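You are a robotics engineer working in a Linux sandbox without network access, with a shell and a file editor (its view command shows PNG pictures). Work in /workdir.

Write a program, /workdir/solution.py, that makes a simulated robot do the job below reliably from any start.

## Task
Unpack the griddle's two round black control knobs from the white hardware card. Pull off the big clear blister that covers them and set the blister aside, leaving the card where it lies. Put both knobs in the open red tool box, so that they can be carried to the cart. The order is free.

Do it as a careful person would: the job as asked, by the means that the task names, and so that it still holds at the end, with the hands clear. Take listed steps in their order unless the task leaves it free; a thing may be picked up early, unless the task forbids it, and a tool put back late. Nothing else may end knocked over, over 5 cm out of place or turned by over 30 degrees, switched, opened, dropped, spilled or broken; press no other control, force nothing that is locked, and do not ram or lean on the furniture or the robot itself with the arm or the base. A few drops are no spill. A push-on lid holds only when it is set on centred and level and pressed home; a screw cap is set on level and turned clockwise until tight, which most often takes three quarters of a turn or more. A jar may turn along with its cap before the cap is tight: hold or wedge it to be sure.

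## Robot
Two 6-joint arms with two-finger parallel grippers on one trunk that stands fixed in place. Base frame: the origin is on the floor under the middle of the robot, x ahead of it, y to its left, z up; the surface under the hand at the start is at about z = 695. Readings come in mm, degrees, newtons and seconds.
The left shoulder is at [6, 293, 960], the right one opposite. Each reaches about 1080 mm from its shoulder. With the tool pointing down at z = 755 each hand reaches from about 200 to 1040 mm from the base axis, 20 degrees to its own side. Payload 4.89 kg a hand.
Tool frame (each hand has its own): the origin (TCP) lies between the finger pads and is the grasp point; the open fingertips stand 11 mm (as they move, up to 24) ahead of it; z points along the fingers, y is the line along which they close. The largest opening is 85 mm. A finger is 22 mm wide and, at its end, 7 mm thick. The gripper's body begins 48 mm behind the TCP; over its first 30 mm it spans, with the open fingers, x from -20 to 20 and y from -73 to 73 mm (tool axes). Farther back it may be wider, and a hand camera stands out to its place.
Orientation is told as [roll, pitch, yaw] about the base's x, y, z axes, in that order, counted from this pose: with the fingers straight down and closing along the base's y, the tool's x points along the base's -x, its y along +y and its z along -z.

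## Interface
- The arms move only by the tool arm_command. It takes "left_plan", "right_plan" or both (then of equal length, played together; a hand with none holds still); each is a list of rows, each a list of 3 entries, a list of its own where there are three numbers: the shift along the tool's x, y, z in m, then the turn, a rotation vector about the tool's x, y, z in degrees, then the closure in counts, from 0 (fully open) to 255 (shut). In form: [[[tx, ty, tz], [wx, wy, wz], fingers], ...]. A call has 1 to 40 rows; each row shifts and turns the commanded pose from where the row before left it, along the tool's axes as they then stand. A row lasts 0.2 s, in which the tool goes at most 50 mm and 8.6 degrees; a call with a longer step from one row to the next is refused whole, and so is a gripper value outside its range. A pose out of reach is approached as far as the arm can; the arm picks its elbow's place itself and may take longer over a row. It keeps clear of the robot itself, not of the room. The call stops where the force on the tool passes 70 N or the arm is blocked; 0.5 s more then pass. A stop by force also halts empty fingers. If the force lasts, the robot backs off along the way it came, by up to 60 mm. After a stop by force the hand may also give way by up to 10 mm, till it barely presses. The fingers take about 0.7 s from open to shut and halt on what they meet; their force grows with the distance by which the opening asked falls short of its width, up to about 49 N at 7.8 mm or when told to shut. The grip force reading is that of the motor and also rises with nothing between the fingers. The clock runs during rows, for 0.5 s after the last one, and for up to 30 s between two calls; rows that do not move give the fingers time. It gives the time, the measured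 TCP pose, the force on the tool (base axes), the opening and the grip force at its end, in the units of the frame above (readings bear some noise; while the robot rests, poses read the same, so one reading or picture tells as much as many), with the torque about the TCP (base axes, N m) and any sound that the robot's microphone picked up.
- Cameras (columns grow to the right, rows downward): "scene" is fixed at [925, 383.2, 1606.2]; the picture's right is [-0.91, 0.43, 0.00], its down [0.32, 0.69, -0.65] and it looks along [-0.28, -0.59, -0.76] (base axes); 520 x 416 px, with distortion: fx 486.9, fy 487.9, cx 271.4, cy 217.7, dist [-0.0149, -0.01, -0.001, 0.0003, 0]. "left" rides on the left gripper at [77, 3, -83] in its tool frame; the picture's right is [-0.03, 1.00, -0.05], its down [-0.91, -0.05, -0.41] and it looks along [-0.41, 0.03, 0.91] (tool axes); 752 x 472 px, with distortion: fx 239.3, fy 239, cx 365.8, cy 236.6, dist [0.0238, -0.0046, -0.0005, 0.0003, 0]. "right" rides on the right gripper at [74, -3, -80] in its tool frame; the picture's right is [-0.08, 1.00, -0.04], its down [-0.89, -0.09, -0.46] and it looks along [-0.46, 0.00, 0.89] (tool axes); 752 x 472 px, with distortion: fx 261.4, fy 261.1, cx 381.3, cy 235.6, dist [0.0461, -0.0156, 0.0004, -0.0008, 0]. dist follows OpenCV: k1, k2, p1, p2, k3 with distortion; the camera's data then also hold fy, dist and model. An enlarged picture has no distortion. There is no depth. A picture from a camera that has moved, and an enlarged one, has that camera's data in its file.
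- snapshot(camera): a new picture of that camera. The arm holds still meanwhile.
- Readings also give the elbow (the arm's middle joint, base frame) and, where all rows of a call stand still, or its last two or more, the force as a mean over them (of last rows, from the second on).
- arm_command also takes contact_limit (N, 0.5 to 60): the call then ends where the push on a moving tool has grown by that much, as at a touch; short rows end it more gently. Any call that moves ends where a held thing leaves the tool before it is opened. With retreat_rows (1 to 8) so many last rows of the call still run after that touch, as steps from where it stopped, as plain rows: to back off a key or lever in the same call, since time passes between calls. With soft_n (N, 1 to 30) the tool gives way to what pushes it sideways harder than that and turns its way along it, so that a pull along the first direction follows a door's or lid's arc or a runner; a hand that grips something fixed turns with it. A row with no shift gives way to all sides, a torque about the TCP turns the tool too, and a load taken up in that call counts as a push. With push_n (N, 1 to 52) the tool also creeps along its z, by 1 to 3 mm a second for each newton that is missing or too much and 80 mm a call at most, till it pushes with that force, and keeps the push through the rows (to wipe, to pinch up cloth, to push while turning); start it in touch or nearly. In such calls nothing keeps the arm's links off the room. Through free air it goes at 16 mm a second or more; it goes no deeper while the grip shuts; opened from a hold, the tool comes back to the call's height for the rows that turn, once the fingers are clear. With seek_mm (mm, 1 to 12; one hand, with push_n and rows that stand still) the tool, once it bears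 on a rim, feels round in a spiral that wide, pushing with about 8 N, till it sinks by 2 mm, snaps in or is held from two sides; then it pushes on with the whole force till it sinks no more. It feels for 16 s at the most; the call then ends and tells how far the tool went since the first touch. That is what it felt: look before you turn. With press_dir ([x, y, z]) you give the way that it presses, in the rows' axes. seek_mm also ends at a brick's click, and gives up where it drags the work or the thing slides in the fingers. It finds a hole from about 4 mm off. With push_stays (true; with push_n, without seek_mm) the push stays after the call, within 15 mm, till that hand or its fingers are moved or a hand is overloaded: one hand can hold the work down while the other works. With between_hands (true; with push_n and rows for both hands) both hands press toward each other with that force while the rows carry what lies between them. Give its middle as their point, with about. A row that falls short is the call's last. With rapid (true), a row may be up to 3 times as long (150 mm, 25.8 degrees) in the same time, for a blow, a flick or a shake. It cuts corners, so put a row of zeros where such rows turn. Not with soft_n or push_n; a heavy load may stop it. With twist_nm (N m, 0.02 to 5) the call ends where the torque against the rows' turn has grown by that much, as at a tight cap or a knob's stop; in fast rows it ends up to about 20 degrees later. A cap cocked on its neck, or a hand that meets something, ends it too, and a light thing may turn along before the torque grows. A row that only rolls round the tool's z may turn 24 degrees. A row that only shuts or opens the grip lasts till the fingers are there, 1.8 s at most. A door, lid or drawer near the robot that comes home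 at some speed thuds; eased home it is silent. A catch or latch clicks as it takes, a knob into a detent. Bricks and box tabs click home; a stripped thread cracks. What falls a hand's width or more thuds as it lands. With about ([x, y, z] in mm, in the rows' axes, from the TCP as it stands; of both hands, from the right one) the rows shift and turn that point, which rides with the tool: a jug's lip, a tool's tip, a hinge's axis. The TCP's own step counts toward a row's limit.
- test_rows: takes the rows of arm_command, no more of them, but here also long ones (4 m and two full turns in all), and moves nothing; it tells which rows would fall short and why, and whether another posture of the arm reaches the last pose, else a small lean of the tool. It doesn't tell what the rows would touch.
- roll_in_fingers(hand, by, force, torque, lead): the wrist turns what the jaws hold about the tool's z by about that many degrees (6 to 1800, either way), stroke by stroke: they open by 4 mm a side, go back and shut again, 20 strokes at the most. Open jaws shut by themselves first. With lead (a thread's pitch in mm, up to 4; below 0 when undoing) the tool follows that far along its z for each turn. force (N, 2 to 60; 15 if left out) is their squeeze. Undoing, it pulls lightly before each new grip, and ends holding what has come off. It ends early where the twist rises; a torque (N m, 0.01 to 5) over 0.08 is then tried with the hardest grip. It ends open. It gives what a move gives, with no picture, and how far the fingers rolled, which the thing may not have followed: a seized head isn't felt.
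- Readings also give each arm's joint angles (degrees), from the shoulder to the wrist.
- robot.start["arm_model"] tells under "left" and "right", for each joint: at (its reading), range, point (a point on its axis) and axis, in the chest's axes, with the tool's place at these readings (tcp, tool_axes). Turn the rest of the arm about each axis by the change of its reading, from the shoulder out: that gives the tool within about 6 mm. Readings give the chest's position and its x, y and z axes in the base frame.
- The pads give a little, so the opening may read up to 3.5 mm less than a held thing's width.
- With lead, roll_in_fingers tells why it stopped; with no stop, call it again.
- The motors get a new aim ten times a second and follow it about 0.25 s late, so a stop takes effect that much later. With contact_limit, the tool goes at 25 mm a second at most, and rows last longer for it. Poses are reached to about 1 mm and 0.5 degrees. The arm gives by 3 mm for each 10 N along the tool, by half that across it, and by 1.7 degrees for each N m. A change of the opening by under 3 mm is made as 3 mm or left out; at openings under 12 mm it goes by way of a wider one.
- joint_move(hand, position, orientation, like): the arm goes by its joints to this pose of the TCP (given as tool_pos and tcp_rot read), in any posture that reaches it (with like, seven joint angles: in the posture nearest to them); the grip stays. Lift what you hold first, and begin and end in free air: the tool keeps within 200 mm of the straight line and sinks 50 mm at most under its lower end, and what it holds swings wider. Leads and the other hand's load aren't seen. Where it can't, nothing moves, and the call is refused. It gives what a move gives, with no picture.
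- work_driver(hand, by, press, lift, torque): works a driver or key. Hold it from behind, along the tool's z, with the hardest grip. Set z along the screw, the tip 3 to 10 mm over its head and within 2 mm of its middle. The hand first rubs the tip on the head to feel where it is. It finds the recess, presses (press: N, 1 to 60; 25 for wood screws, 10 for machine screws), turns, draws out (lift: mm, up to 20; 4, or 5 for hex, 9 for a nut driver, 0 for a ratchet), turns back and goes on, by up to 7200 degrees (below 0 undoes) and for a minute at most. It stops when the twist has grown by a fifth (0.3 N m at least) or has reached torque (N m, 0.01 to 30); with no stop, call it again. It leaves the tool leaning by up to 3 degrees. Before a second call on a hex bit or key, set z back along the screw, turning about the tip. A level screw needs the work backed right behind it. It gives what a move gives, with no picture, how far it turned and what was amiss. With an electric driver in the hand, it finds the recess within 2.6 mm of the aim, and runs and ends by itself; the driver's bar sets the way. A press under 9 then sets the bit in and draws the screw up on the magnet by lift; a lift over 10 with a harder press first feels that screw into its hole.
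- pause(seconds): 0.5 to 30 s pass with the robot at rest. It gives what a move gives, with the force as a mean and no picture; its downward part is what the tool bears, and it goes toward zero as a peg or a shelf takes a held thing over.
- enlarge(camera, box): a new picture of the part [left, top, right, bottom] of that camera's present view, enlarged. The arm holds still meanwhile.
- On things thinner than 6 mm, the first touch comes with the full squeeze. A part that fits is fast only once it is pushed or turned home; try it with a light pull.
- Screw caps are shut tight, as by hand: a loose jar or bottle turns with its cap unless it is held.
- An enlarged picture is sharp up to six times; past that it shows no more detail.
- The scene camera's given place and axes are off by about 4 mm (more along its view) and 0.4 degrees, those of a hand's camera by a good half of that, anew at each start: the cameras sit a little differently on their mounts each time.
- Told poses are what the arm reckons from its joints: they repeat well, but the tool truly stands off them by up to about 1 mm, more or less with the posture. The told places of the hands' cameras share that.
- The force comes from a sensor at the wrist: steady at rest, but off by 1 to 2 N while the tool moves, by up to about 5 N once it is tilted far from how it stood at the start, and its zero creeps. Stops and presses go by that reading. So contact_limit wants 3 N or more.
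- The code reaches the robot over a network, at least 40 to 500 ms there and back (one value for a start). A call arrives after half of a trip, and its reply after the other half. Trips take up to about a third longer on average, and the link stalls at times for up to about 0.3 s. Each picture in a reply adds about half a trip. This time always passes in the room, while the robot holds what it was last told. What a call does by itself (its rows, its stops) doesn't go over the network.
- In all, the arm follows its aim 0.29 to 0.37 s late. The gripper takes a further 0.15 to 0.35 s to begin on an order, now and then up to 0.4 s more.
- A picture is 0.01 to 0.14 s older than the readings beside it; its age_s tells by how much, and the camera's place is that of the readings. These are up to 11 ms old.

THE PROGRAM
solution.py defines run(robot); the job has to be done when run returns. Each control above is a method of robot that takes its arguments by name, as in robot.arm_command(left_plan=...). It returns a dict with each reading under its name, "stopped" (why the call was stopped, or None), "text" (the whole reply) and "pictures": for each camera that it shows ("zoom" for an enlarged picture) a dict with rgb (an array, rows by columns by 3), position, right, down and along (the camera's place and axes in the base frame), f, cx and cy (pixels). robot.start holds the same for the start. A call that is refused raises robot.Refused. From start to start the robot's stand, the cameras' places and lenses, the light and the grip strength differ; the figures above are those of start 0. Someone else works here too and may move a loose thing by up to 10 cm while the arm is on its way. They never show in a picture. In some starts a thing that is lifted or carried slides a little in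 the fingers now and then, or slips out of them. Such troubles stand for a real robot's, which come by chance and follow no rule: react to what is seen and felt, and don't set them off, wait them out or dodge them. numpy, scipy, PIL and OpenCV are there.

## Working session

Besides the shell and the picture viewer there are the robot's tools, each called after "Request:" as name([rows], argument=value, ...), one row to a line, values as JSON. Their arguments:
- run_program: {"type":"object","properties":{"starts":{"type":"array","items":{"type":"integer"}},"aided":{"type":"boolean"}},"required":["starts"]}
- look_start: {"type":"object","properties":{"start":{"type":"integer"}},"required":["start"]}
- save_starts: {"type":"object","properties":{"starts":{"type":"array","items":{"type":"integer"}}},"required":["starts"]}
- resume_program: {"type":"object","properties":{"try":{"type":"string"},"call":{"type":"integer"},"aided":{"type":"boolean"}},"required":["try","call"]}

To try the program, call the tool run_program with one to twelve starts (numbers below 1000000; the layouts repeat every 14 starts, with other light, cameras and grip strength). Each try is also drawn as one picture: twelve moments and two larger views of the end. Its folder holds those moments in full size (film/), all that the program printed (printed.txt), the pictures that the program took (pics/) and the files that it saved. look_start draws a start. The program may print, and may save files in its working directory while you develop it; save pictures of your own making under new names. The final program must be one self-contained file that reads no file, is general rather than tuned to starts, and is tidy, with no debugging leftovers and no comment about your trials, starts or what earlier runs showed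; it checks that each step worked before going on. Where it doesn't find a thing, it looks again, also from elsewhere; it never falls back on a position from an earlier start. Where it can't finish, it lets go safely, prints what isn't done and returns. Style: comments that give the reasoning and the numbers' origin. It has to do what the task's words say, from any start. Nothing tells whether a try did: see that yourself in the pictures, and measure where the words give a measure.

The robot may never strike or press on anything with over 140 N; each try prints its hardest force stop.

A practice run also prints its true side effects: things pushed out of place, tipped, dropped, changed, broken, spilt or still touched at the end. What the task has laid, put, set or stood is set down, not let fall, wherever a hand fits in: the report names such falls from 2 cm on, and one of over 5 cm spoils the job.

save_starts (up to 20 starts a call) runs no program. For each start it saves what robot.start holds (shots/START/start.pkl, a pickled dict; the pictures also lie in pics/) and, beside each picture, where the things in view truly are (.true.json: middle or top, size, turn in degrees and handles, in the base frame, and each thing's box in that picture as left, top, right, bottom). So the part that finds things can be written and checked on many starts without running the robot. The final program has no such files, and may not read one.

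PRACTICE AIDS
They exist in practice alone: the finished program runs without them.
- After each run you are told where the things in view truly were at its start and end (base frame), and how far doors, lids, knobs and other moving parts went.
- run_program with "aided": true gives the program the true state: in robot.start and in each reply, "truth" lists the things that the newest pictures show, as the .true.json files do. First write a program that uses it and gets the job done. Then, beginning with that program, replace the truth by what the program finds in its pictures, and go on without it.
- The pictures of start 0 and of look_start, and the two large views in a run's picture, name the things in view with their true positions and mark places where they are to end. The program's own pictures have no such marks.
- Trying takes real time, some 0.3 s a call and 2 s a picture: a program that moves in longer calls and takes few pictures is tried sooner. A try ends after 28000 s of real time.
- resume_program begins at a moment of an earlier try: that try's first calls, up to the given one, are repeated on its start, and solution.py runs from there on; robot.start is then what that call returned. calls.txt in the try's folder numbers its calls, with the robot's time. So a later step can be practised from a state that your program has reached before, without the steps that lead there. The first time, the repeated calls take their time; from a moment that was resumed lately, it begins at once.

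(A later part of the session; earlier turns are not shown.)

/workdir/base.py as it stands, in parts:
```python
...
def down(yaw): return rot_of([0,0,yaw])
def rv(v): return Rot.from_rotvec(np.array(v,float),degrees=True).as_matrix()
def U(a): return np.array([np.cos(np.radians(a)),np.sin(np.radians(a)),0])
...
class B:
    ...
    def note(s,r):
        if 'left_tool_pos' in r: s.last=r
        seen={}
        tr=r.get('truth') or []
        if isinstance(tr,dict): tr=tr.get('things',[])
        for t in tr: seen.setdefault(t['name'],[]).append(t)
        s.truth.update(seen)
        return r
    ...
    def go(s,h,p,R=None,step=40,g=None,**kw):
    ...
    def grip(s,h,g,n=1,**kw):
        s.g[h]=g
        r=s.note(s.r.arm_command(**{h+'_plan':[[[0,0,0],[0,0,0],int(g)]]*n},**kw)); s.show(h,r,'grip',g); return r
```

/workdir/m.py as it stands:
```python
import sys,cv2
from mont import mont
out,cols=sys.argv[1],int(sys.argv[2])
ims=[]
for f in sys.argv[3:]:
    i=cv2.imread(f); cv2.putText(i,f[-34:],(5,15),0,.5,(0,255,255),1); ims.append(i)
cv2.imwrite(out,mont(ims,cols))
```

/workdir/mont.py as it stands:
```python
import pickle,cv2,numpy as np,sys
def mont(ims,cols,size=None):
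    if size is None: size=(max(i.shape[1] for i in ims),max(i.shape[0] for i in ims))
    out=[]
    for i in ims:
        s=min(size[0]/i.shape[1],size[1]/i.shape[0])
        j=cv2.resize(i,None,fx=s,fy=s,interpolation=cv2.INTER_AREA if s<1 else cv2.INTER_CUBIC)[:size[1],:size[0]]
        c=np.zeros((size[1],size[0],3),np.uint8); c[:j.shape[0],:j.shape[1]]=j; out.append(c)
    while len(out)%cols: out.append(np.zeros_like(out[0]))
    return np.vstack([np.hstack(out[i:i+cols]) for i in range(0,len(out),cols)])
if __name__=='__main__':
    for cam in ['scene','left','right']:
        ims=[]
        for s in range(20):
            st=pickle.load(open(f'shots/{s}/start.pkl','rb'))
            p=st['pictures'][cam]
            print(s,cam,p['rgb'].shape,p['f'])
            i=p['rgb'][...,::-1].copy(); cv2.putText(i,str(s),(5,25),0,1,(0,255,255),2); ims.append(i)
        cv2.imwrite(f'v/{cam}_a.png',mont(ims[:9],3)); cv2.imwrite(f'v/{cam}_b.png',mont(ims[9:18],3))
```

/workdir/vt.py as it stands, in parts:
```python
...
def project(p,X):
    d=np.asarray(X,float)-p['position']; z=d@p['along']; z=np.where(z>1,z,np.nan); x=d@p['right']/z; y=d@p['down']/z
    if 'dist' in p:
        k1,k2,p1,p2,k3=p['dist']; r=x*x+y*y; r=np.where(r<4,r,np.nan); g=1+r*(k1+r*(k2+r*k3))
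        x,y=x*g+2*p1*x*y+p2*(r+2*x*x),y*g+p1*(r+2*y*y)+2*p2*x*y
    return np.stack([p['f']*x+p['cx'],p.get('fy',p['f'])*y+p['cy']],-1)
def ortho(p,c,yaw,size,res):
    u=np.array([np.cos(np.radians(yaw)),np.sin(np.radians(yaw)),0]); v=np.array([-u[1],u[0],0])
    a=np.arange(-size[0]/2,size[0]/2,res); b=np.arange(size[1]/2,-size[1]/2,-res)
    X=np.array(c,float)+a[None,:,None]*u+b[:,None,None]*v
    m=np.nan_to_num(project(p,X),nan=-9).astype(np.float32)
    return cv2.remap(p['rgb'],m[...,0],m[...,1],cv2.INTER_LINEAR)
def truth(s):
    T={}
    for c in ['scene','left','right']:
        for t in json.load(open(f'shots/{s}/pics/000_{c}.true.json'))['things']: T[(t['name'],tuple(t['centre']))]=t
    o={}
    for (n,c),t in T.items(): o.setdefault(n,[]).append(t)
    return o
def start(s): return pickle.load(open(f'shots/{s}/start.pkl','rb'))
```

```bash
cd /workdir; grep -E '^t=|^   L' runs/003_start0/printed.txt | head -42 | sed -E 's/ R \[.*//' | cut -c1-220; ls runs/003_start0/pics/*.png;  python3 m.py v/a.png 3 $(ls runs/003_start0/pics/*.png | tail -n +4)
```

```text
t=1.1 left grip 20 -> [557.2, 61.7, 1058.6] [-0.1, 0.0, 0.0] F [-0.1, 0.2, 0.1] T [-0.02, -0.03, 0.0] w 78.5 0.0 None []
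t=2.4 left grip 50 -> [557.2, 61.7, 1058.6] [-0.1, 0.0, 0.0] F [0.0, 0.1, -0.4] T [-0.01, 0.0, 0.0] w 68.4 0.0 None []
t=3.8 left grip 100 -> [557.2, 61.7, 1058.6] [-0.1, 0.0, 0.0] F [0.0, 0.2, -0.2] T [-0.02, -0.01, 0.0] w 52.6 0.1 None []
t=5.1 left grip 150 -> [557.2, 61.7, 1058.6] [-0.1, 0.0, 0.0] F [0.2, 0.2, -0.3] T [-0.03, 0.02, 0.0] w 35.3 0.0 None []
t=6.4 left grip 200 -> [557.2, 61.7, 1058.6] [-0.1, 0.0, 0.0] F [-0.1, 0.2, -0.1] T [-0.02, -0.02, 0.01] w 18.4 0.0 None []
t=7.5 left grip 230 -> [557.2, 61.7, 1058.6] [-0.1, 0.0, 0.0] F [0.1, 0.2, 0.0] T [-0.03, 0.01, 0.0] w 8.6 0.1 None []
t=8.8 left grip 255 -> [557.2, 61.7, 1058.6] [-0.1, 0.0, 0.0] F [-0.2, 0.2, 0.1] T [-0.03, -0.04, 0.0] w 0.0 39.2 None []
t=10.5 left grip 100 -> [557.2, 61.7, 1058.6] [-0.1, 0.0, 0.0] F [0.0, 0.2, 0.0] T [-0.03, -0.01, 0.0] w 51.5 0.1 None []
t=12.1 left grip 95 -> [557.2, 61.7, 1058.6] [-0.1, 0.0, 0.0] F [0.1, 0.1, 0.0] T [-0.02, 0.0, 0.01] w 54.7 0.1 None []
t=14.5 left [572.6 -56.1 764.3] -> [572.7, -56.4, 764.0] [0.1, -40.0, -41.8] F [0.0, 0.3, 0.4] T [-0.02, 0.02, 0.09] w 54.7 0.0 None []
t=16.5 left [572.6 -56.1 714.3] -> [573.2, -56.9, 718.3] [-0.1, -40.4, -41.7] F [-0.1, 0.2, 9.2] T [-0.1, -0.08, 0.05] w 53.3 1.3 None []
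t=17.9 left [572.6 -56.1 694.3] -> [573.4, -56.9, 718.7] [-0.2, -40.3, -41.7] F [-0.8, 0.4, 2.5] T [-0.02, -0.05, 0.1] w 52.9 0.2 stopped in row 4 (left hand): the force on the tool changed by as much as was asked; the c
t=20.6 right [ 628.9 -132.9  846. ] -> [628.4, -132.3, 845.7] [0.0, 0.0, 48.0] F [-0.3, 0.2, 0.4] T [-0.06, -0.02, -0.01] w 85.3 0.1 None []
t=21.9 right [ 628.9 -132.9  766. ] -> [628.7, -132.5, 766.3] [-0.1, -0.1, 48.0] F [-0.3, -0.1, 0.8] T [-0.02, -0.02, 0.01] w 85.3 0.1 None []
t=24.7 right [ 628.9 -132.9  718. ] -> [628.3, -132.7, 725.7] [0.4, -0.2, 48.1] F [-0.1, -0.7, 2.0] T [0.01, 0.11, 0.0] w 85.3 0.1 stopped in row 10 (right hand): the force on the tool changed by as much as was asked; th
t=26.7 left grip 95 -> [576.8, -59.7, 717.4] [-0.1, -40.4, -41.8] F [-7.6, 7.1, 18.5] T [0.02, 0.01, 0.1] w 54.0 5.9 None []
t=28.2 right grip 81 -> [628.6, -132.2, 730.6] [0.4, -0.1, 48.1] F [-0.2, -0.3, 10.4] T [0.21, 0.43, 0.01] w 70.6 48.7 None []
   L [577.8, -60.6, 717.6] [-7.7, 7.1, 23.0] 54.4
t=29.1 right [ 628.3 -132.7  727.2] -> [628.8, -132.5, 730.7] [0.2, 0.0, 48.0] F [1.6, -0.3, 8.7] T [0.16, 0.37, -0.04] w 70.6 48.5 None []
   L [578.2, -61.0, 717.6] [-6.1, 5.8, 22.9] 54.4
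t=30.1 right [ 628.3 -132.7  728.7] -> [628.9, -132.4, 731.0] [0.0, 0.0, 48.0] F [1.6, -1.4, 4.4] T [0.08, 0.24, -0.01] w 70.6 48.9 None []
   L [578.9, -61.4, 717.4] [-7.8, 7.3, 23.1] 54.4
t=31.0 right [ 628.3 -132.7  730.2] -> [628.7, -132.3, 731.0] [-0.1, 0.0, 48.0] F [1.8, -1.0, 1.9] T [0.03, 0.18, -0.02] w 70.6 49.2 None []
   L [579.3, -61.8, 717.5] [-6.5, 6.2, 22.6] 54.4
t=31.9 right [ 628.3 -132.7  731.7] -> [628.7, -132.7, 731.3] [-0.2, 0.0, 48.0] F [2.6, -1.4, -0.4] T [0.0, 0.04, -0.07] w 70.6 48.9 None []
   L [579.3, -62.3, 717.8] [-6.4, 6.8, 25.2] 54.4
t=32.8 right [ 628.3 -132.7  733.2] -> [628.2, -132.9, 732.8] [-0.2, 0.0, 47.9] F [0.9, -0.7, -0.3] T [-0.08, 0.02, -0.09] w 70.6 49.3 None []
   L [579.6, -62.6, 717.8] [-5.2, 3.6, 24.7] 54.4
t=33.9 right [ 628.3 -132.7  734.7] -> [628.3, -133.3, 734.5] [-0.3, 0.0, 47.8] F [1.1, -1.2, -0.6] T [-0.1, -0.06, -0.16] w 70.6 48.7 None []
   L [580.0, -62.6, 717.6] [-6.6, 4.6, 24.6] 54.4
t=34.8 right [ 628.3 -132.7  736.2] -> [628.7, -133.2, 736.1] [-0.3, 0.0, 47.7] F [2.0, -2.1, -0.6] T [-0.11, -0.08, -0.24] w 70.6 49.2 None []
   L [580.3, -62.8, 717.6] [-6.2, 4.1, 24.7] 54.4
t=35.7 right [ 628.3 -132.7  737.7] -> [628.3, -132.9, 737.5] [-0.1, 0.0, 48.1] F [-0.2, -0.1, -0.3] T [0.0, -0.02, 0.0] w 70.6 48.5 None []
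   L [580.5, -63.0, 717.5] [-5.2, 4.0, 25.1] 54.4
t=36.6 right [ 628.3 -132.7  739.2] -> [628.1, -132.8, 738.9] [-0.2, 0.0, 48.0] F [-0.2, 0.0, -0.1] T [-0.03, -0.01, 0.01] w 70.6 48.7 None []
   L [580.8, -63.1, 717.5] [-4.4, 3.2, 26.7] 54.4
t=37.7 right [ 628.3 -132.7  740.7] -> [628.2, -132.4, 740.8] [-0.2, 0.0, 48.0] F [-0.3, -0.4, 0.0] T [0.01, -0.03, 0.01] w 70.6 48.9 None []
   L [581.0, -63.3, 717.5] [-3.7, 2.7, 26.4] 54.4
t=38.9 right [ 628.3 -132.7  742.2] -> [628.4, -132.6, 742.3] [-0.2, 0.0, 48.0] F [-0.2, 0.3, -0.3] T [-0.07, -0.02, -0.01] w 70.6 48.5 None []
   L [581.4, -63.3, 717.8] [-2.8, 2.1, 26.4] 54.4
t=39.8 right [ 628.3 -132.7  743.7] -> [628.2, -132.5, 743.8] [-0.2, 0.0, 48.0] F [0.3, 0.5, 0.0] T [-0.11, 0.09, 0.0] w 70.6 48.7 None []
   L [581.4, -63.7, 717.8] [-2.0, 3.4, 26.1] 54.4
runs/003_start0/pics/000_left.png
runs/003_start0/pics/000_right.png
runs/003_start0/pics/000_scene.png
runs/003_start0/pics/016_left.png
runs/003_start0/pics/018_right.png
runs/003_start0/pics/022_right.png
runs/003_start0/pics/023_zoom.png
runs/003_start0/pics/032_zoom.png
runs/003_start0/pics/039_zoom.png
runs/003_start0/pics/046_zoom.png
runs/003_start0/pics/053_zoom.png
runs/003_start0/pics/055_zoom.png
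runs/003_start0/pics/056_right.png
runs/003_start0/pics/057_left.png
```

View /workdir/v/a.png

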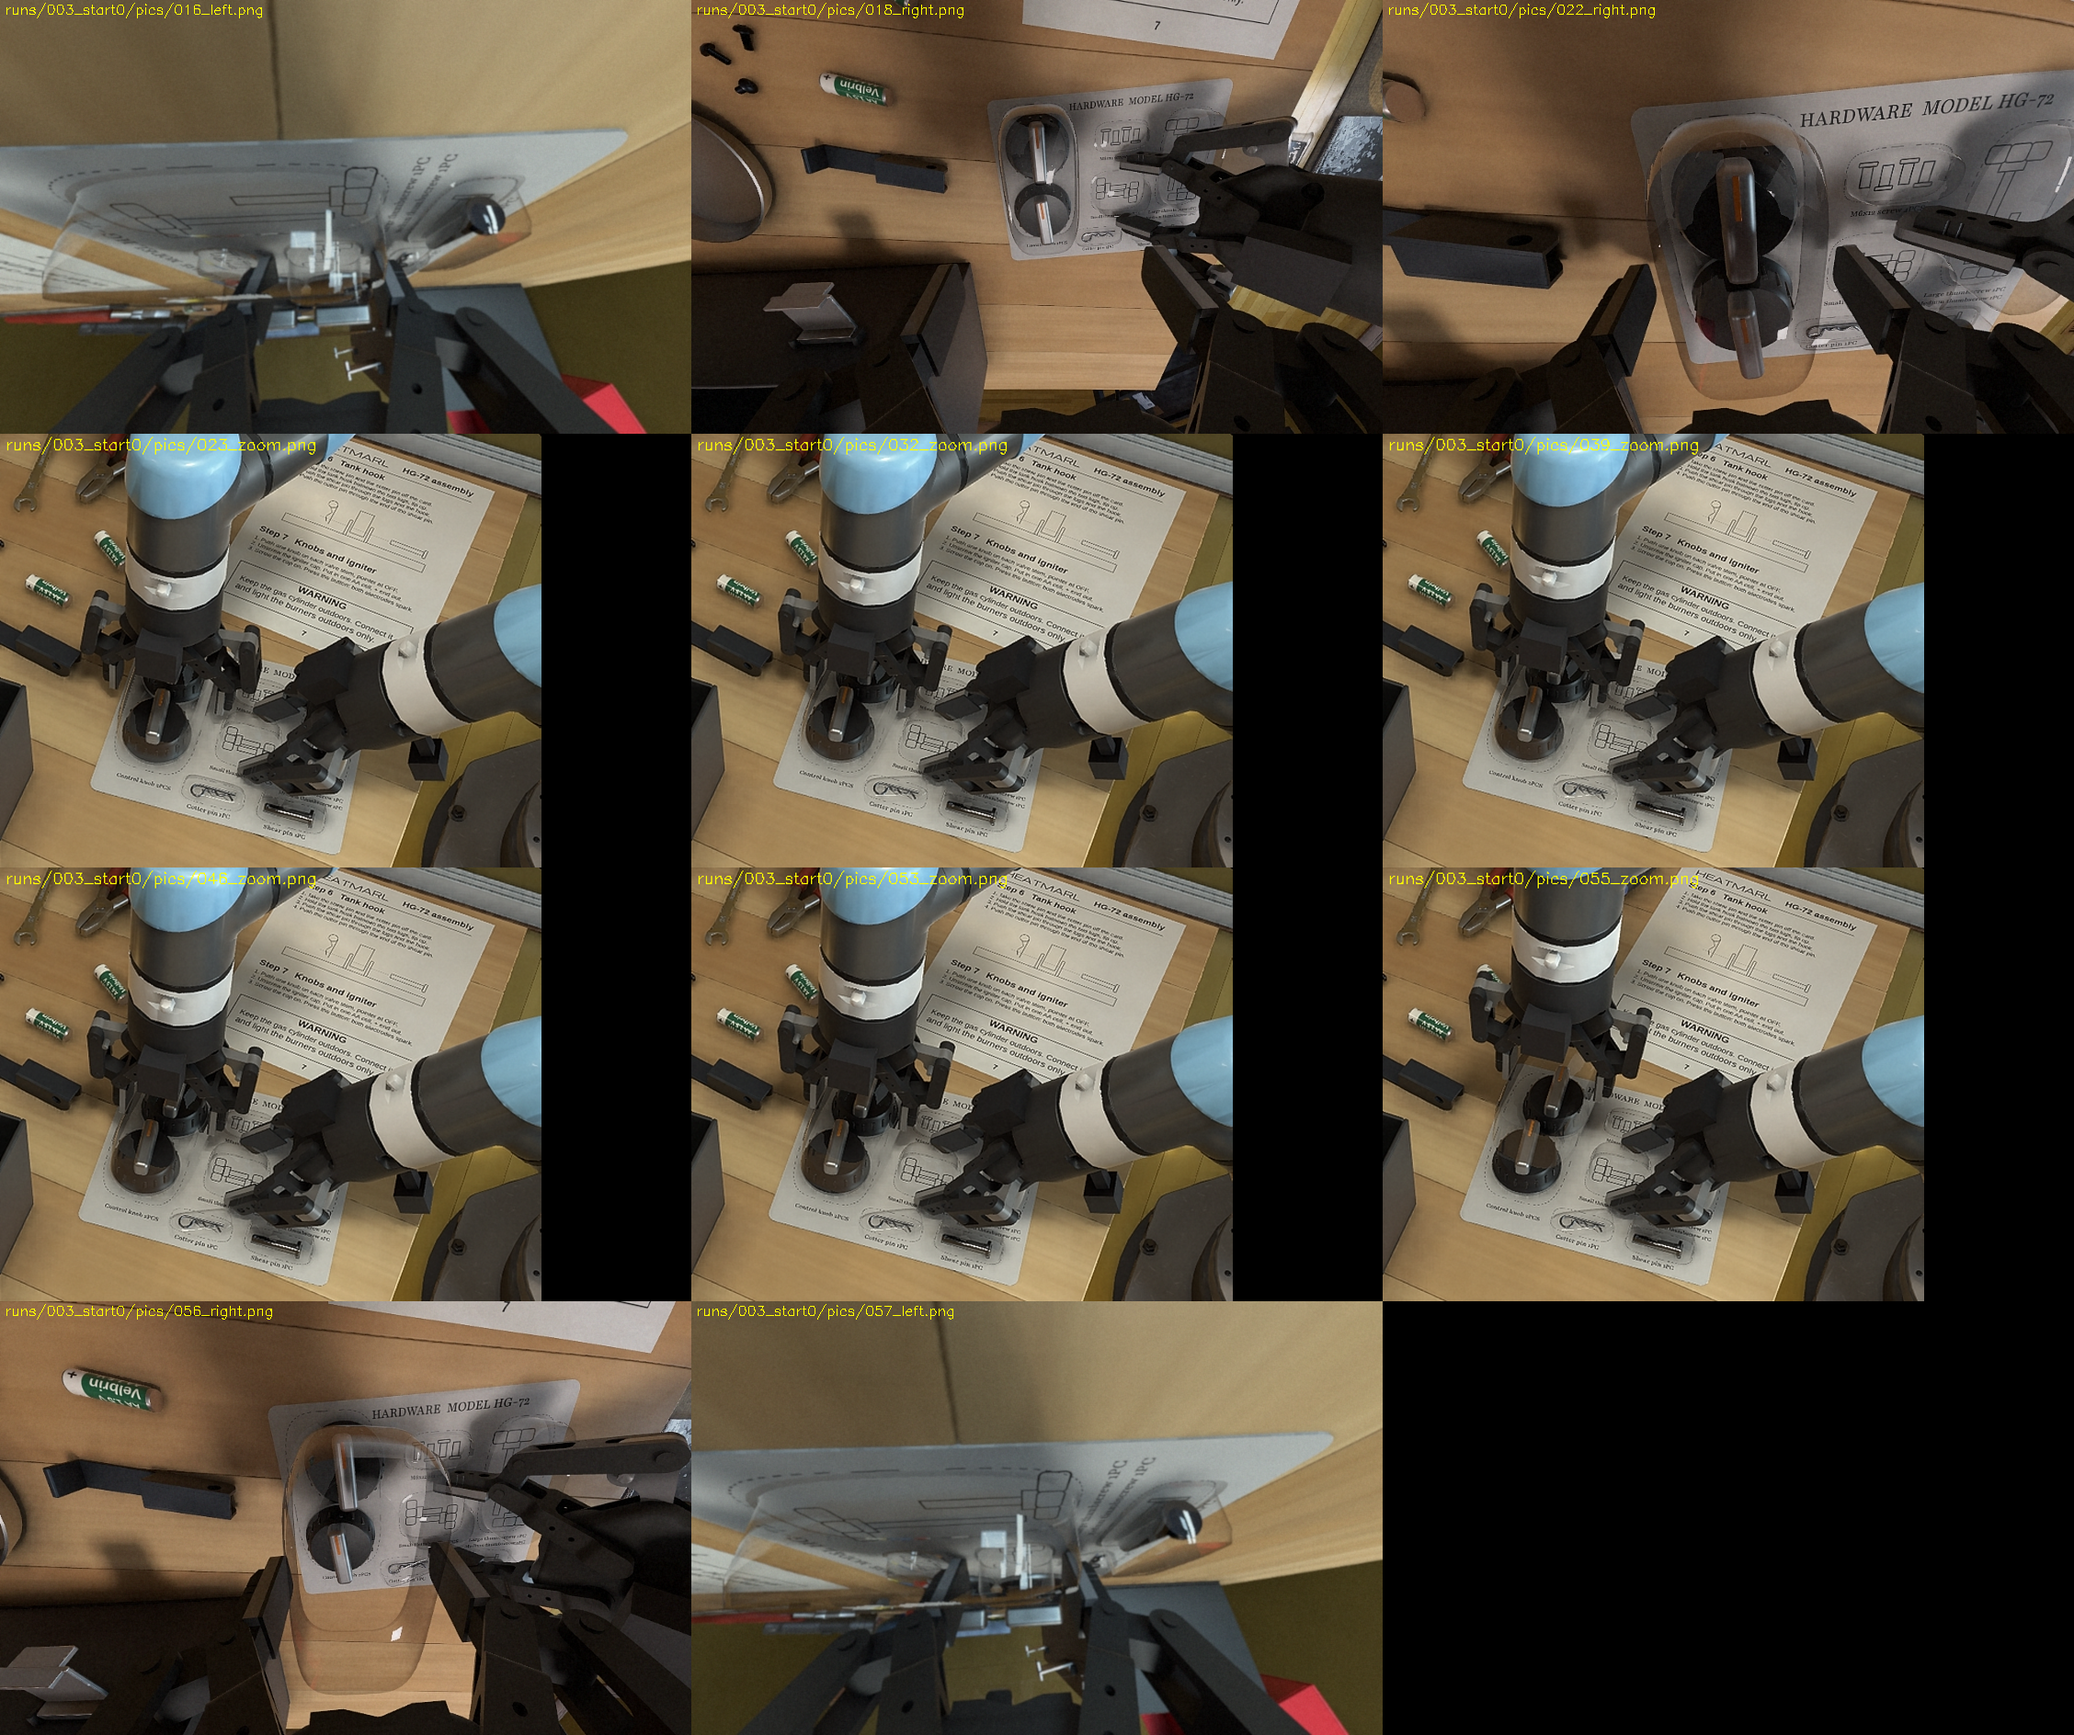

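```bash
cd /workdir; cat base.py - > solution.py <<'E'
def run(robot):
    b=B(robot)
    c=b.truth['hardware card'][0]; zt=c['foot_top_z'][0]; L=c['size'][0]
    C=np.array(c['centre']); C[2]=zt+1; yaw=c['yaw']; u=U(yaw); v=U(yaw+90)
    P=lambda a,bb,z=0: C+a*L*u+bb*L*v+z*Z
    b.show=lambda *a:None
    def both(tag,r):
        t=[(np.round([(np.array(x['centre'])-C)@u,(np.array(x['centre'])-C)@v,x['foot_top_z'][0]-zt]).tolist(),x['yaw']-yaw,x['tilt']) for n in('hardware card','knob blister') for x in b.truth.get(n,[])]
        print(tag,'L',round(r['left_tool_pos'][2]-C[2],1),r['left_wrist_force'],'R',round(r['right_tool_pos'][2]-C[2],1),r['right_wrist_force'],r['right_torque'],r['right_grip_width'],r['right_grip_force'],(r['stopped'] or '')[:70],t,r['text'].split('chest axes')[1].split(']]')[1].strip())
    Rh=down(yaw-180)@rv([0,-33,0])
    w=0.228*L-7
    tip=P(0.08,0.226)
    off=np.array([11,0,21.])
    b.go('left',tip+60*Z-Rh@off,Rh,g=int(255*(1-w/85.3)))
    b.go('left',tip+8*Z-Rh@off,Rh)
    r=b.go('left',tip-10*Z-Rh@off,Rh,step=2,contact_limit=6); both('touch',r)
    r=b.go('left',b.cmd['left'][0]-4*Z); both('press',r)
    Rp=down(yaw-90)
    b.go('right',P(-.306,.06,150),Rp)
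    b.note(robot.snapshot(camera='right'))
    b.go('right',P(-.306,.06,70),Rp)
    r=b.go('right',P(-.306,.06,41),Rp,step=3,contact_limit=5);both('down',r)
    b.note(robot.snapshot(camera='right'))
    W=0.322*L;print('W',W)
    for w in np.arange(82,W-10,-3.1):
        r=b.grip('right',int(255*(1-w/85.3)),n=1); both(f'grip {w:.1f}',r)
        if r['right_grip_force']>25: break
    b.note(robot.snapshot(camera='right'))
    for i in range(14):
        p,R=b.cmd['right']
        r=b.go('right',p+1*Z);both('up',r)
    b.note(robot.snapshot(camera='right'))
    r=b.go('right',b.cmd['right'][0]+40*Z);both('up',r)
    robot.snapshot(camera='right')
E
```

```text
(no output)
```

Request:
run_program(starts=[0,3], aided=true)

```text
start 0: the program ran to its end; ended at 40 s after 35 calls; force stops 0; side effects: hardware card is still touched; knob blister is still touched; picture: runs/004_start0/film.png
truly, at the start (base frame, mm): hardware card middle [590.0, -81.0, 710.0], turned 138.0 degrees; control knob middle [608.0, -156.0, 715.0], turned 138.0 degrees; tool box middle [959.0, -199.0, 760.0], turned -46.0 degrees; control knob middle [650.0, -110.0, 715.0], turned 142.0 degrees; lid middle [714.0, -456.0, 784.0], turned 66.0 degrees; shear pin blister middle [585.0, 4.0, 705.0], turned 138.0 degrees; shear pin middle [588.0, 3.0, 701.0], turned -44.0 degrees; cotter pin blister middle [633.0, -40.0, 700.0], turned 138.0 degrees; sprung leg of the cotter pin middle [633.0, -39.0, 697.0], turned to -0.0 degrees (shut 0.0, open 12.0); cotter pin middle [634.0, -39.0, 697.0], turned -22.0 degrees; knob blister middle [629.0, -133.0, 718.0], turned 138.0 degrees; spice jar middle [714.0, -456.0, 742.0], turned 66.0 degrees; left tool box latch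 middle [799.0, -203.0, 788.0], turned to 80.0 degrees (shut 0.0, open 80.0); lid middle [711.0, -728.0, 945.0], turned 129.0 degrees; penlight battery middle [599.0, -309.0, 702.0], turned 7.0 degrees; shelf screw middle [696.0, -361.0, 699.0], turned 114.0 degrees
truly, at the end (base frame, mm): hardware card middle [591.0, -81.0, 710.0], turned 138.0 degrees; control knob middle [609.0, -156.0, 715.0], turned 138.0 degrees; tool box middle [959.0, -199.0, 760.0], turned -46.0 degrees; control knob middle [650.0, -110.0, 715.0], turned 142.0 degrees; knob blister middle [629.0, -132.0, 772.0], turned 138.0 degrees; cotter pin middle [635.0, -40.0, 697.0], turned 39.0 degrees; cotter pin blister middle [634.0, -40.0, 700.0], turned 138.0 degrees; sprung leg of the cotter pin middle [633.0, -39.0, 697.0], turned to -0.0 degrees (shut 0.0, open 12.0); shear pin blister middle [586.0, 3.0, 705.0], turned 138.0 degrees; shear pin middle [588.0, 3.0, 701.0], turned -44.0 degrees; tank hook middle [715.0, -243.0, 707.0], turned 123.0 degrees; left tool box latch middle [799.0, -203.0, 788.0], turned to 80.0 degrees (shut 0.0, open 80.0); penlight battery middle [673.0, -289.0, 702.0], turned 30.0 degrees; penlight battery middle [599.0, -309.0, 702.0], turned 7.0 degrees; instruction sheet middle [385.0, -222.0, 696.0], its own corners [[551.0, -225.0, 696.0], [429.0, -62.0, 696.0], [219.0, -220.0, 695.0], [341.0, -383.0, 695.0]], 100% lying open; shelf screw middle [696.0, -361.0, 699.0], turned 114.0 degrees
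truly, parts that move: sprung leg of the cotter pin turns from 0 (shut) to 12 (open) degrees: -0 at the start, -0 to -0 on the way, -0 at the end; left tool box latch turns from 0 (shut) to 80 (open) degrees: 80 at the start, 80 to 80 on the way, 80 at the end; right bench drawer slides from 0 (shut) to 311 (open) mm: 0 at the start, 0 to 0 on the way, 0 at the end
, 12.0, 1.0], 0.0, 0)] 
grip 63.4 L 24.4 [-0.2, 0.5, 8.8] R 41.8 [-0.2, -0.8, -0.1] [0.01, -0.09, -0.02] 67.3 17.0  [([-1.0, -1.0, 0.0], 0.0, 0), ([-64.0, 13.0, 1.0], 0.0, 0)] heard: pop
grip 60.3 L 24.4 [-0.3, 0.5, 8.7] R 41.8 [-0.5, -0.6, -0.4] [0.01, -0.1, -0.01] 67.3 29.9  [([-1.0, -1.0, 0.0], 0.0, 0), ([-63.0, 13.0, 1.0], 0.0, 0)] 
up L 24.4 [-0.3, 0.4, 8.6] R 41.8 [-0.2, -0.6, -0.3] [-0.01, -0.06, -0.01] 67.3 29.6  [([-1.0, -1.0, 0.0], 0.0, 0), ([-64.0, 13.0, 1.0], 0.0, 0)] 
up L 24.4 [-0.5, 0.4, 8.3] R 43.3 [0.3, -0.4, 0.3] [-0.03, 0.03, 0.0] 67.3 29.2  [([0.0, 0.0, 0.0], 0.0, 0), ([-64.0, 13.0, 3.0], 0.0, 0)] 
up L 24.4 [-0.3, 0.3, 8.1] R 44.2 [0.1, -0.4, 0.3] [0.0, -0.02, -0.01] 67.3 28.7  [([0.0, 0.0, 0.0], 0.0, 0), ([-64.0, 13.0, 4.0], 0.0, 0)] 
up L 24.4 [-0.2, 0.3, 8.1] R 45.2 [-0.2, -0.1, -0.3] [-0.03, 0.01, -0.02] 67.3 28.8  [([-1.0, -1.0, 0.0], 0.0, 0), ([-64.0, 13.0, 5.0], 0.0, 0)] 
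up L 24.4 [0.0, 0.1, 8.4] R 46.5 [-0.3, 0.0, -0.6] [-0.03, -0.02, -0.02] 67.3 29.6  [([-1.0, -1.0, 0.0], 0.0, 0), ([-64.0, 13.0, 6.0], 0.0, 0)] 
up L 24.4 [0.0, 0.1, 8.2] R 47.6 [-0.1, 0.2, -0.6] [-0.05, -0.01, -0.01] 67.3 29.2  [([-1.0, -1.0, 0.0], 0.0, 0), ([-64.0, 13.0, 7.0], 0.0, 0)] 
up L 24.4 [0.3, -0.2, 7.9] R 48.9 [0.1, 0.1, -0.7] [-0.04, 0.0, -0.01] 67.3 29.5  [([-1.0, -1.0, 0.0], 0.0, 0), ([-64.0, 13.0, 8.0], 0.0, 0)] 
up L 24.4 [0.0, 0.0, 8.4] R 49.8 [-0.4, 0.0, 0.2] [-0.01, -0.03, 0.0] 67.3 29.3  [([-1.0, -1.0, 0.0], 0.0, 0), ([-63.0, 13.0, 9.0], 0.0, 0)] 
up L 24.4 [0.2, 0.2, 8.5] R 49.8 [-0.2, 0.0, 0.1] [-0.01, -0.01, -0.01] 67.3 28.9  [([-1.0, -1.0, 0.0], 0.0, 0), ([-63.0, 13.0, 9.0], 0.0, 0)] 
up L 24.4 [0.2, -0.2, 8.2] R 51.8 [-0.5, 0.2, -0.3] [-0.07, -0.05, -0.01] 67.3 29.0  [([-1.0, -1.0, 0.0], 0.0, 0), ([-64.0, 11.0, 11.0], 0.0, 0)] 
up L 24.4 [0.3, 0.1, 8.3] R 53.0 [-0.6, 0.0, -0.3] [-0.03, -0.06, 0.0] 67.3 29.1  [([-1.0, -1.0, 0.0], 0.0, 0), ([-64.0, 11.0, 12.0], 0.0, 0)] 
up L 24.4 [0.1, 0.3, 8.0] R 53.9 [-0.3, 0.1, -0.3] [-0.04, -0.01, -0.01] 67.3 28.9  [([-1.0, -1.0, 0.0], 0.0, 0), ([-63.0, 12.0, 13.0], 0.0, 0)] 
up L 24.4 [0.2, 0.0, 8.3] R 53.9 [0.0, 0.1, -0.7] [-0.04, 0.03, -0.01] 67.3 29.6  [([-1.0, -1.0, 0.0], 0.0, 0), ([-63.0, 12.0, 13.0], 0.0, 0)] 
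up L 24.4 [0.1, 0.1, 8.4] R 54.8 [-0.3, 0.0, -0.5] [-0.03, -0.02, -0.01] 67.3 29.1  [([-1.0, -1.0, 0.0], 0.0, 0), ([-63.0, 12.0, 14.0], 0.0, 0)] 
up L 24.4 [0.3, 0.2, 8.3] R 95.5 [0.1, -0.3, -0.4] [0.0, 0.03, 0.0] 67.3 29.6  [([-1.0, -1.0, 0.0], 0.0, 0), ([-63.0, 12.0, 55.0], 0.0, 0)]

start 3: the program ran to its end; ended at 34 s after 31 calls; force stops 0; side effects: hardware card is still touched; picture: runs/004_start3/film.png
truly, at the start (base frame, mm): hardware card middle [637.0, -23.0, 806.0], turned 139.0 degrees; control knob middle [661.0, -111.0, 812.0], turned 153.0 degrees; tool box middle [1038.0, -144.0, 856.0], turned -42.0 degrees; control knob middle [717.0, -55.0, 812.0], turned 152.0 degrees; salt mill middle [762.0, -458.0, 885.0], turned -65.0 degrees; cross screwdriver middle [551.0, -360.0, 806.0], turned 24.0 degrees; pliers middle [591.0, -425.0, 798.0], turned 26.0 degrees; spanner middle [656.0, -439.0, 793.0], turned 42.0 degrees; torch middle [650.0, -562.0, 812.0], turned 41.0 degrees; shear pin blister middle [629.0, 77.0, 801.0], turned 139.0 degrees; penlight battery middle [662.0, -257.0, 797.0], turned 7.0 degrees; shear pin middle [632.0, 77.0, 797.0], turned -42.0 degrees; shelf screw middle [758.0, -348.0, 794.0], turned 115.0 degrees; penlight battery middle [742.0, -269.0, 797.0], turned 6.0 degrees; shelf screw middle [787.0, -362.0, 794.0], turned 180.0 degrees; lid middle [781.0, -759.0, 1053.0], turned 130.0 degrees
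truly, at the end (base frame, mm): hardware card middle [638.0, -23.0, 806.0], turned 140.0 degrees; control knob middle [662.0, -111.0, 812.0], turned 153.0 degrees; tool box middle [1038.0, -144.0, 856.0], turned -42.0 degrees; control knob middle [717.0, -55.0, 812.0], turned 152.0 degrees; knob blister middle [685.0, -83.0, 868.0], turned 139.0 degrees; cotter pin middle [688.0, 28.0, 792.0], turned 40.0 degrees; cotter pin blister middle [687.0, 27.0, 795.0], turned 140.0 degrees; sprung leg of the cotter pin middle [686.0, 28.0, 792.0], turned to -0.0 degrees (shut 0.0, open 12.0); shear pin blister middle [629.0, 77.0, 801.0], turned 140.0 degrees; shear pin middle [632.0, 77.0, 797.0], turned -42.0 degrees; tank hook middle [797.0, -160.0, 805.0], turned 116.0 degrees; left tool box latch middle [862.0, -162.0, 884.0], turned to 80.0 degrees (shut 0.0, open 80.0); penlight battery middle [662.0, -257.0, 797.0], turned 7.0 degrees; penlight battery middle [742.0, -269.0, 797.0], turned 6.0 degrees; instruction sheet middle [407.0, -198.0, 790.0], its own corners [[593.0, -198.0, 790.0], [454.0, -18.0, 790.0], [221.0, -198.0, 790.0], [361.0, -378.0, 790.0]], 100% lying open; shelf screw middle [758.0, -348.0, 794.0], turned 115.0 degrees
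truly, parts that move: sprung leg of the cotter pin turns from 0 (shut) to 12 (open) degrees: -0 at the start, -0 to -0 on the way, -0 at the end; left tool box latch turns from 0 (shut) to 80 (open) degrees: 80 at the start, 80 to 80 on the way, 80 at the end
.0], 1.0, 0), ([-76.0, 14.0, 1.0], 1.0, 0)] 
grip 75.8 L 22.2 [0.3, 0.0, 7.8] R 41.9 [0.6, -0.4, 0.3] [0.03, -0.02, 0.0] 79.9 18.6  [([0.0, 0.0, 0.0], 1.0, 0), ([-76.0, 14.0, 1.0], 1.0, 0)] 
grip 72.7 L 22.2 [0.4, -0.2, 7.1] R 41.9 [0.3, -0.4, 2.8] [0.04, -0.02, 0.0] 79.9 32.3  [([0.0, 0.0, 0.0], 1.0, 0), ([-76.0, 14.0, 1.0], 1.0, 0)] 
up L 22.2 [-0.1, -0.1, 8.0] R 41.9 [0.8, -0.2, 0.3] [0.03, -0.01, 0.0] 79.9 32.4  [([0.0, 0.0, 0.0], 1.0, 0), ([-76.0, 14.0, 1.0], 1.0, 0)] 
up L 22.2 [-0.4, 0.0, 8.0] R 42.0 [0.8, -0.2, -2.6] [0.04, -0.04, -0.01] 79.9 33.0  [([0.0, 0.0, 0.0], 1.0, 0), ([-76.0, 14.0, 1.0], 1.0, 0)] 
up L 22.3 [-0.6, -0.2, 8.2] R 42.1 [0.5, -0.4, -5.6] [0.06, -0.06, -0.01] 79.9 32.5  [([0.0, 0.0, 0.0], 0.0, 0), ([-76.0, 14.0, 1.0], 0.0, 0)] 
up L 22.2 [-0.1, 0.1, 7.4] R 45.6 [-0.3, -0.3, -0.1] [0.04, -0.05, 0.0] 79.9 33.4  [([0.0, 0.0, 0.0], 0.0, 0), ([-76.0, 14.0, 5.0], 1.0, 0)] heard: pop
up L 22.2 [0.0, 0.0, 7.3] R 46.5 [-0.4, -0.6, -0.2] [0.09, -0.06, -0.01] 79.9 32.7  [([0.0, 0.0, 0.0], 1.0, 0), ([-76.0, 14.0, 6.0], 1.0, 0)] 
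up L 22.2 [-0.2, 0.1, 8.0] R 47.7 [-0.2, -0.6, 0.1] [0.08, -0.04, -0.01] 79.9 32.2  [([0.0, 0.0, 0.0], 1.0, 0), ([-76.0, 14.0, 7.0], 1.0, 0)] 
up L 22.2 [-0.1, -0.4, 8.0] R 47.9 [-0.4, -0.6, 0.3] [0.08, -0.05, -0.01] 79.9 32.8  [([0.0, 0.0, 0.0], 1.0, 0), ([-76.0, 14.0, 7.0], 1.0, 0)] 
up L 22.2 [0.3, -0.2, 8.1] R 48.6 [-0.4, -0.6, -0.1] [0.08, -0.06, -0.01] 79.9 33.0  [([0.0, 0.0, 0.0], 1.0, 0), ([-76.0, 13.0, 8.0], 1.0, 0)] 
up L 22.2 [0.1, -0.4, 7.9] R 49.7 [0.0, -0.6, -0.2] [0.08, 0.0, -0.01] 79.9 32.8  [([0.0, 0.0, 0.0], 1.0, 0), ([-76.0, 14.0, 9.0], 1.0, 0)] 
up L 22.2 [0.2, -0.4, 7.9] R 50.8 [0.0, -0.6, -0.3] [0.08, -0.03, -0.01] 79.9 32.8  [([0.0, 0.0, 0.0], 1.0, 0), ([-76.0, 14.0, 10.0], 1.0, 0)] 
up L 22.2 [0.2, -0.3, 7.8] R 52.0 [0.1, -0.4, -0.8] [0.05, 0.02, 0.0] 79.9 33.1  [([-1.0, -1.0, 0.0], 1.0, 0), ([-76.0, 14.0, 11.0], 1.0, 0)] 
up L 22.2 [0.2, -0.2, 7.6] R 53.2 [0.1, -0.2, -0.5] [0.02, 0.01, -0.02] 79.9 32.7  [([-1.0, -1.0, 0.0], 1.0, 0), ([-76.0, 14.0, 12.0], 1.0, 0)] 
up L 22.2 [0.4, -0.5, 7.9] R 54.5 [0.0, -0.3, -0.4] [0.04, -0.01, -0.01] 79.9 32.6  [([-1.0, -1.0, 0.0], 1.0, 0), ([-76.0, 14.0, 14.0], 1.0, 0)] 
up L 22.2 [0.3, 0.1, 7.5] R 55.5 [-0.1, -0.5, -0.6] [0.07, -0.03, -0.02] 79.9 32.8  [([-1.0, -1.0, 0.0], 1.0, 0), ([-76.0, 13.0, 15.0], 1.0, 0)] 
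up L 22.2 [0.5, 0.1, 7.6] R 95.1 [0.1, -0.5, -0.7] [0.07, 0.01, -0.01] 79.9 0.2  [([-1.0, -1.0, 0.0], 1.0, 0), ([-76.0, 14.0, 55.0], 0.0, 0)]
```

```bash
cd /workdir; head -11 runs/004_start0/printed.txt; head -7 runs/004_start3/printed.txt;  python3 m.py v/a.png 2 $(ls runs/004_start3/pics/*.png | tail -n +4| sed 3d)
```

```text
touch L 24.7 [0.6, -0.2, 1.2] R 411.2 [0.1, -0.1, 0.2] [-0.02, 0.04, -0.01] 85.3 0.0 stopped in row 7 (left hand): the force on the tool changed by as much [([0.0, 0.0, 0.0], 0.0, 0), ([-64.0, 13.0, 2.0], 0.0, 0)] stopped in row 7 (left hand): the force on the tool changed by as much as was asked; the commanded pose now lies on the row's line, as far along as the tool got
press L 24.4 [-0.8, 0.8, 7.8] R 411.3 [-0.1, 0.1, 0.3] [-0.05, 0.0, -0.02] 85.3 0.1  [([0.0, 0.0, 0.0], 0.0, 0), ([-64.0, 13.0, 1.0], 0.0, 0)] 
down L 24.4 [-0.3, 0.1, 8.5] R 41.7 [-0.2, 0.4, 0.5] [-0.08, 0.0, 0.03] 85.3 0.1  [([-1.0, -1.0, 0.0], 0.0, 0), ([-65.0, 12.0, 1.0], 0.0, 0)] 
W 66.976
grip 82.0 L 24.4 [-0.1, 0.1, 8.6] R 41.7 [-0.1, 0.3, 0.4] [-0.07, 0.02, 0.03] 82.4 0.1  [([-1.0, -1.0, 0.0], 0.0, 0), ([-65.0, 12.0, 1.0], 0.0, 0)] 
grip 78.9 L 24.4 [0.1, 0.0, 8.6] R 41.9 [-0.3, 0.2, 0.5] [-0.07, -0.02, 0.03] 79.2 0.0  [([-1.0, -1.0, 0.0], 0.0, 0), ([-65.0, 12.0, 1.0], 0.0, 0)] 
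grip 75.8 L 24.4 [0.2, 0.2, 8.8] R 42.0 [-0.3, 0.5, 0.5] [-0.09, -0.02, 0.03] 76.3 0.0  [([-1.0, -1.0, 0.0], 0.0, 0), ([-65.0, 12.0, 1.0], 0.0, 0)] 
grip 72.7 L 24.4 [0.3, 0.0, 8.5] R 40.9 [-0.4, 0.6, 0.6] [-0.1, -0.02, 0.01] 73.1 0.1  [([-1.0, -1.0, 0.0], 0.0, 0), ([-65.0, 12.0, 1.0], 0.0, 0)] 
grip 69.6 L 24.4 [0.0, 0.0, 8.5] R 41.2 [-0.6, 0.3, 0.3] [-0.07, -0.05, 0.0] 70.6 0.0  [([-1.0, -1.0, 0.0], 0.0, 0), ([-65.0, 12.0, 1.0], 0.0, 0)] 
grip 66.5 L 24.3 [-0.2, 0.3, 8.7] R 41.9 [1.5, -1.7, 1.2] [-0.09, -0.08, -0.01] 67.3 4.0  [([-1.0, -1.0, 0.0], 0.0, 0), ([-65.0, 12.0, 1.0], 0.0, 0)] 
grip 63.4 L 24.4 [-0.2, 0.5, 8.8] R 41.8 [-0.2, -0.8, -0.1] [0.01, -0.09, -0.02] 67.3 17.0  [([-1.0, -1.0, 0.0], 0.0, 0), ([-64.0, 13.0, 1.0], 0.0, 0)] heard: pop
touch L 22.6 [0.7, -0.8, 1.0] R 374.7 [-0.4, -0.2, 0.1] [0.02, -0.05, 0.0] 85.1 0.2 stopped in row 8 (left hand): the force on the tool changed by as much [([0.0, 0.0, 0.0], 0.0, 0), ([-76.0, 14.0, 1.0], 0.0, 0)] stopped in row 8 (left hand): the force on the tool changed by as much as was asked; the commanded pose now lies on the row's line, as far along as the tool got
press L 22.2 [-0.4, 0.0, 7.9] R 374.8 [-0.1, -0.3, 0.0] [0.04, -0.01, 0.0] 85.1 0.1  [([0.0, 0.0, 0.0], 1.0, 0), ([-76.0, 14.0, 1.0], 1.0, 0)] 
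down L 22.2 [0.4, -0.1, 7.9] R 41.3 [-0.1, -0.6, 0.0] [0.07, -0.02, 0.0] 85.1 0.1  [([0.0, 0.0, 0.0], 1.0, 0), ([-76.0, 13.0, 1.0], 1.0, 0)] 
W 79.534
grip 82.0 L 22.2 [0.7, -0.3, 7.7] R 41.6 [-0.1, -0.4, -0.1] [0.06, -0.02, 0.0] 82.5 0.0  [([0.0, 0.0, 0.0], 1.0, 0), ([-76.0, 13.0, 1.0], 1.0, 0)] 
grip 78.9 L 22.2 [0.0, -0.1, 7.8] R 41.7 [0.5, -0.6, 0.3] [-0.01, -0.06, 0.0] 79.9 2.9  [([0.0, 0.0, 0.0], 1.0, 0), ([-76.0, 14.0, 1.0], 1.0, 0)] 
grip 75.8 L 22.2 [0.3, 0.0, 7.8] R 41.9 [0.6, -0.4, 0.3] [0.03, -0.02, 0.0] 79.9 18.6  [([0.0, 0.0, 0.0], 1.0, 0), ([-76.0, 14.0, 1.0], 1.0, 0)] 
```

View /workdir/v/a.png

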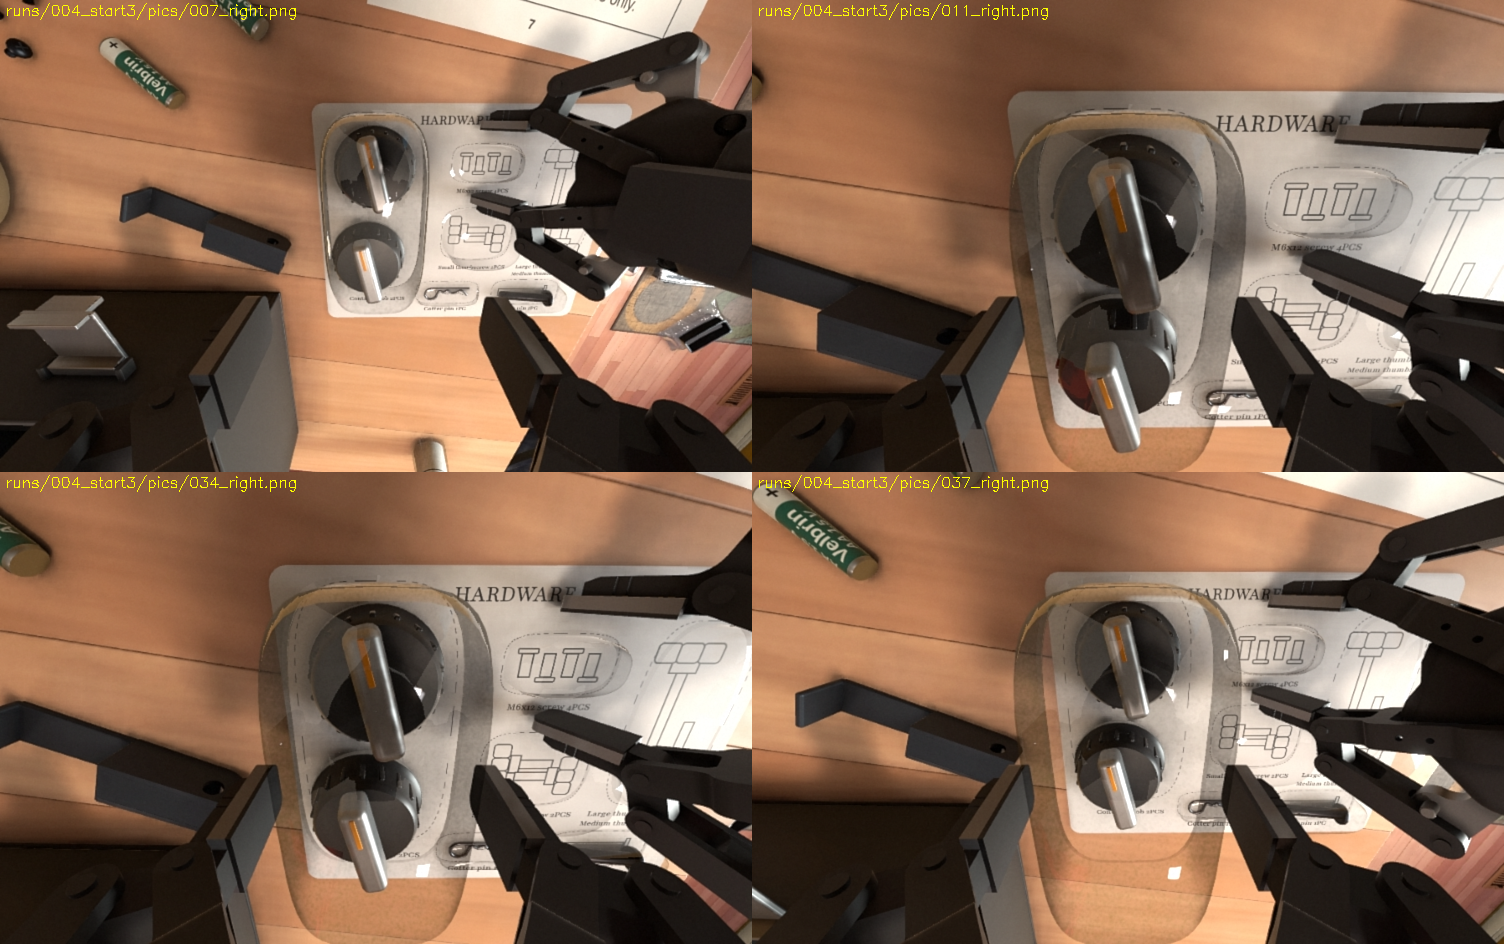

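```bash
cd /workdir
cat > t.py <<'E'
from vt import *
from mont import mont
ims=[]
for s in range(20):
    T=truth(s);c=T['hardware card'][0];st=start(s)
    y=np.radians(c['yaw']);u=np.array([np.cos(y),np.sin(y),0]);v=np.array([-u[1],u[0],0])
    C=np.array(c['centre']);C[2]=c['foot_top_z'][0]
    cam=min(['left','right'],key=lambda k:np.linalg.norm(st['pictures'][k]['position'][:2]-(C-150*v)[:2]))
    o=ortho(st['pictures'][cam],C-150*u-150*v,c['yaw'],(800,800),2)[...,::-1].copy()
    cv2.putText(o,str(s),(5,25),0,1,(0,255,255),2)
    ims.append(o)
cv2.imwrite('v/a.png',mont(ims,5))
E
python3 t.py
```

```text
(no output)
```

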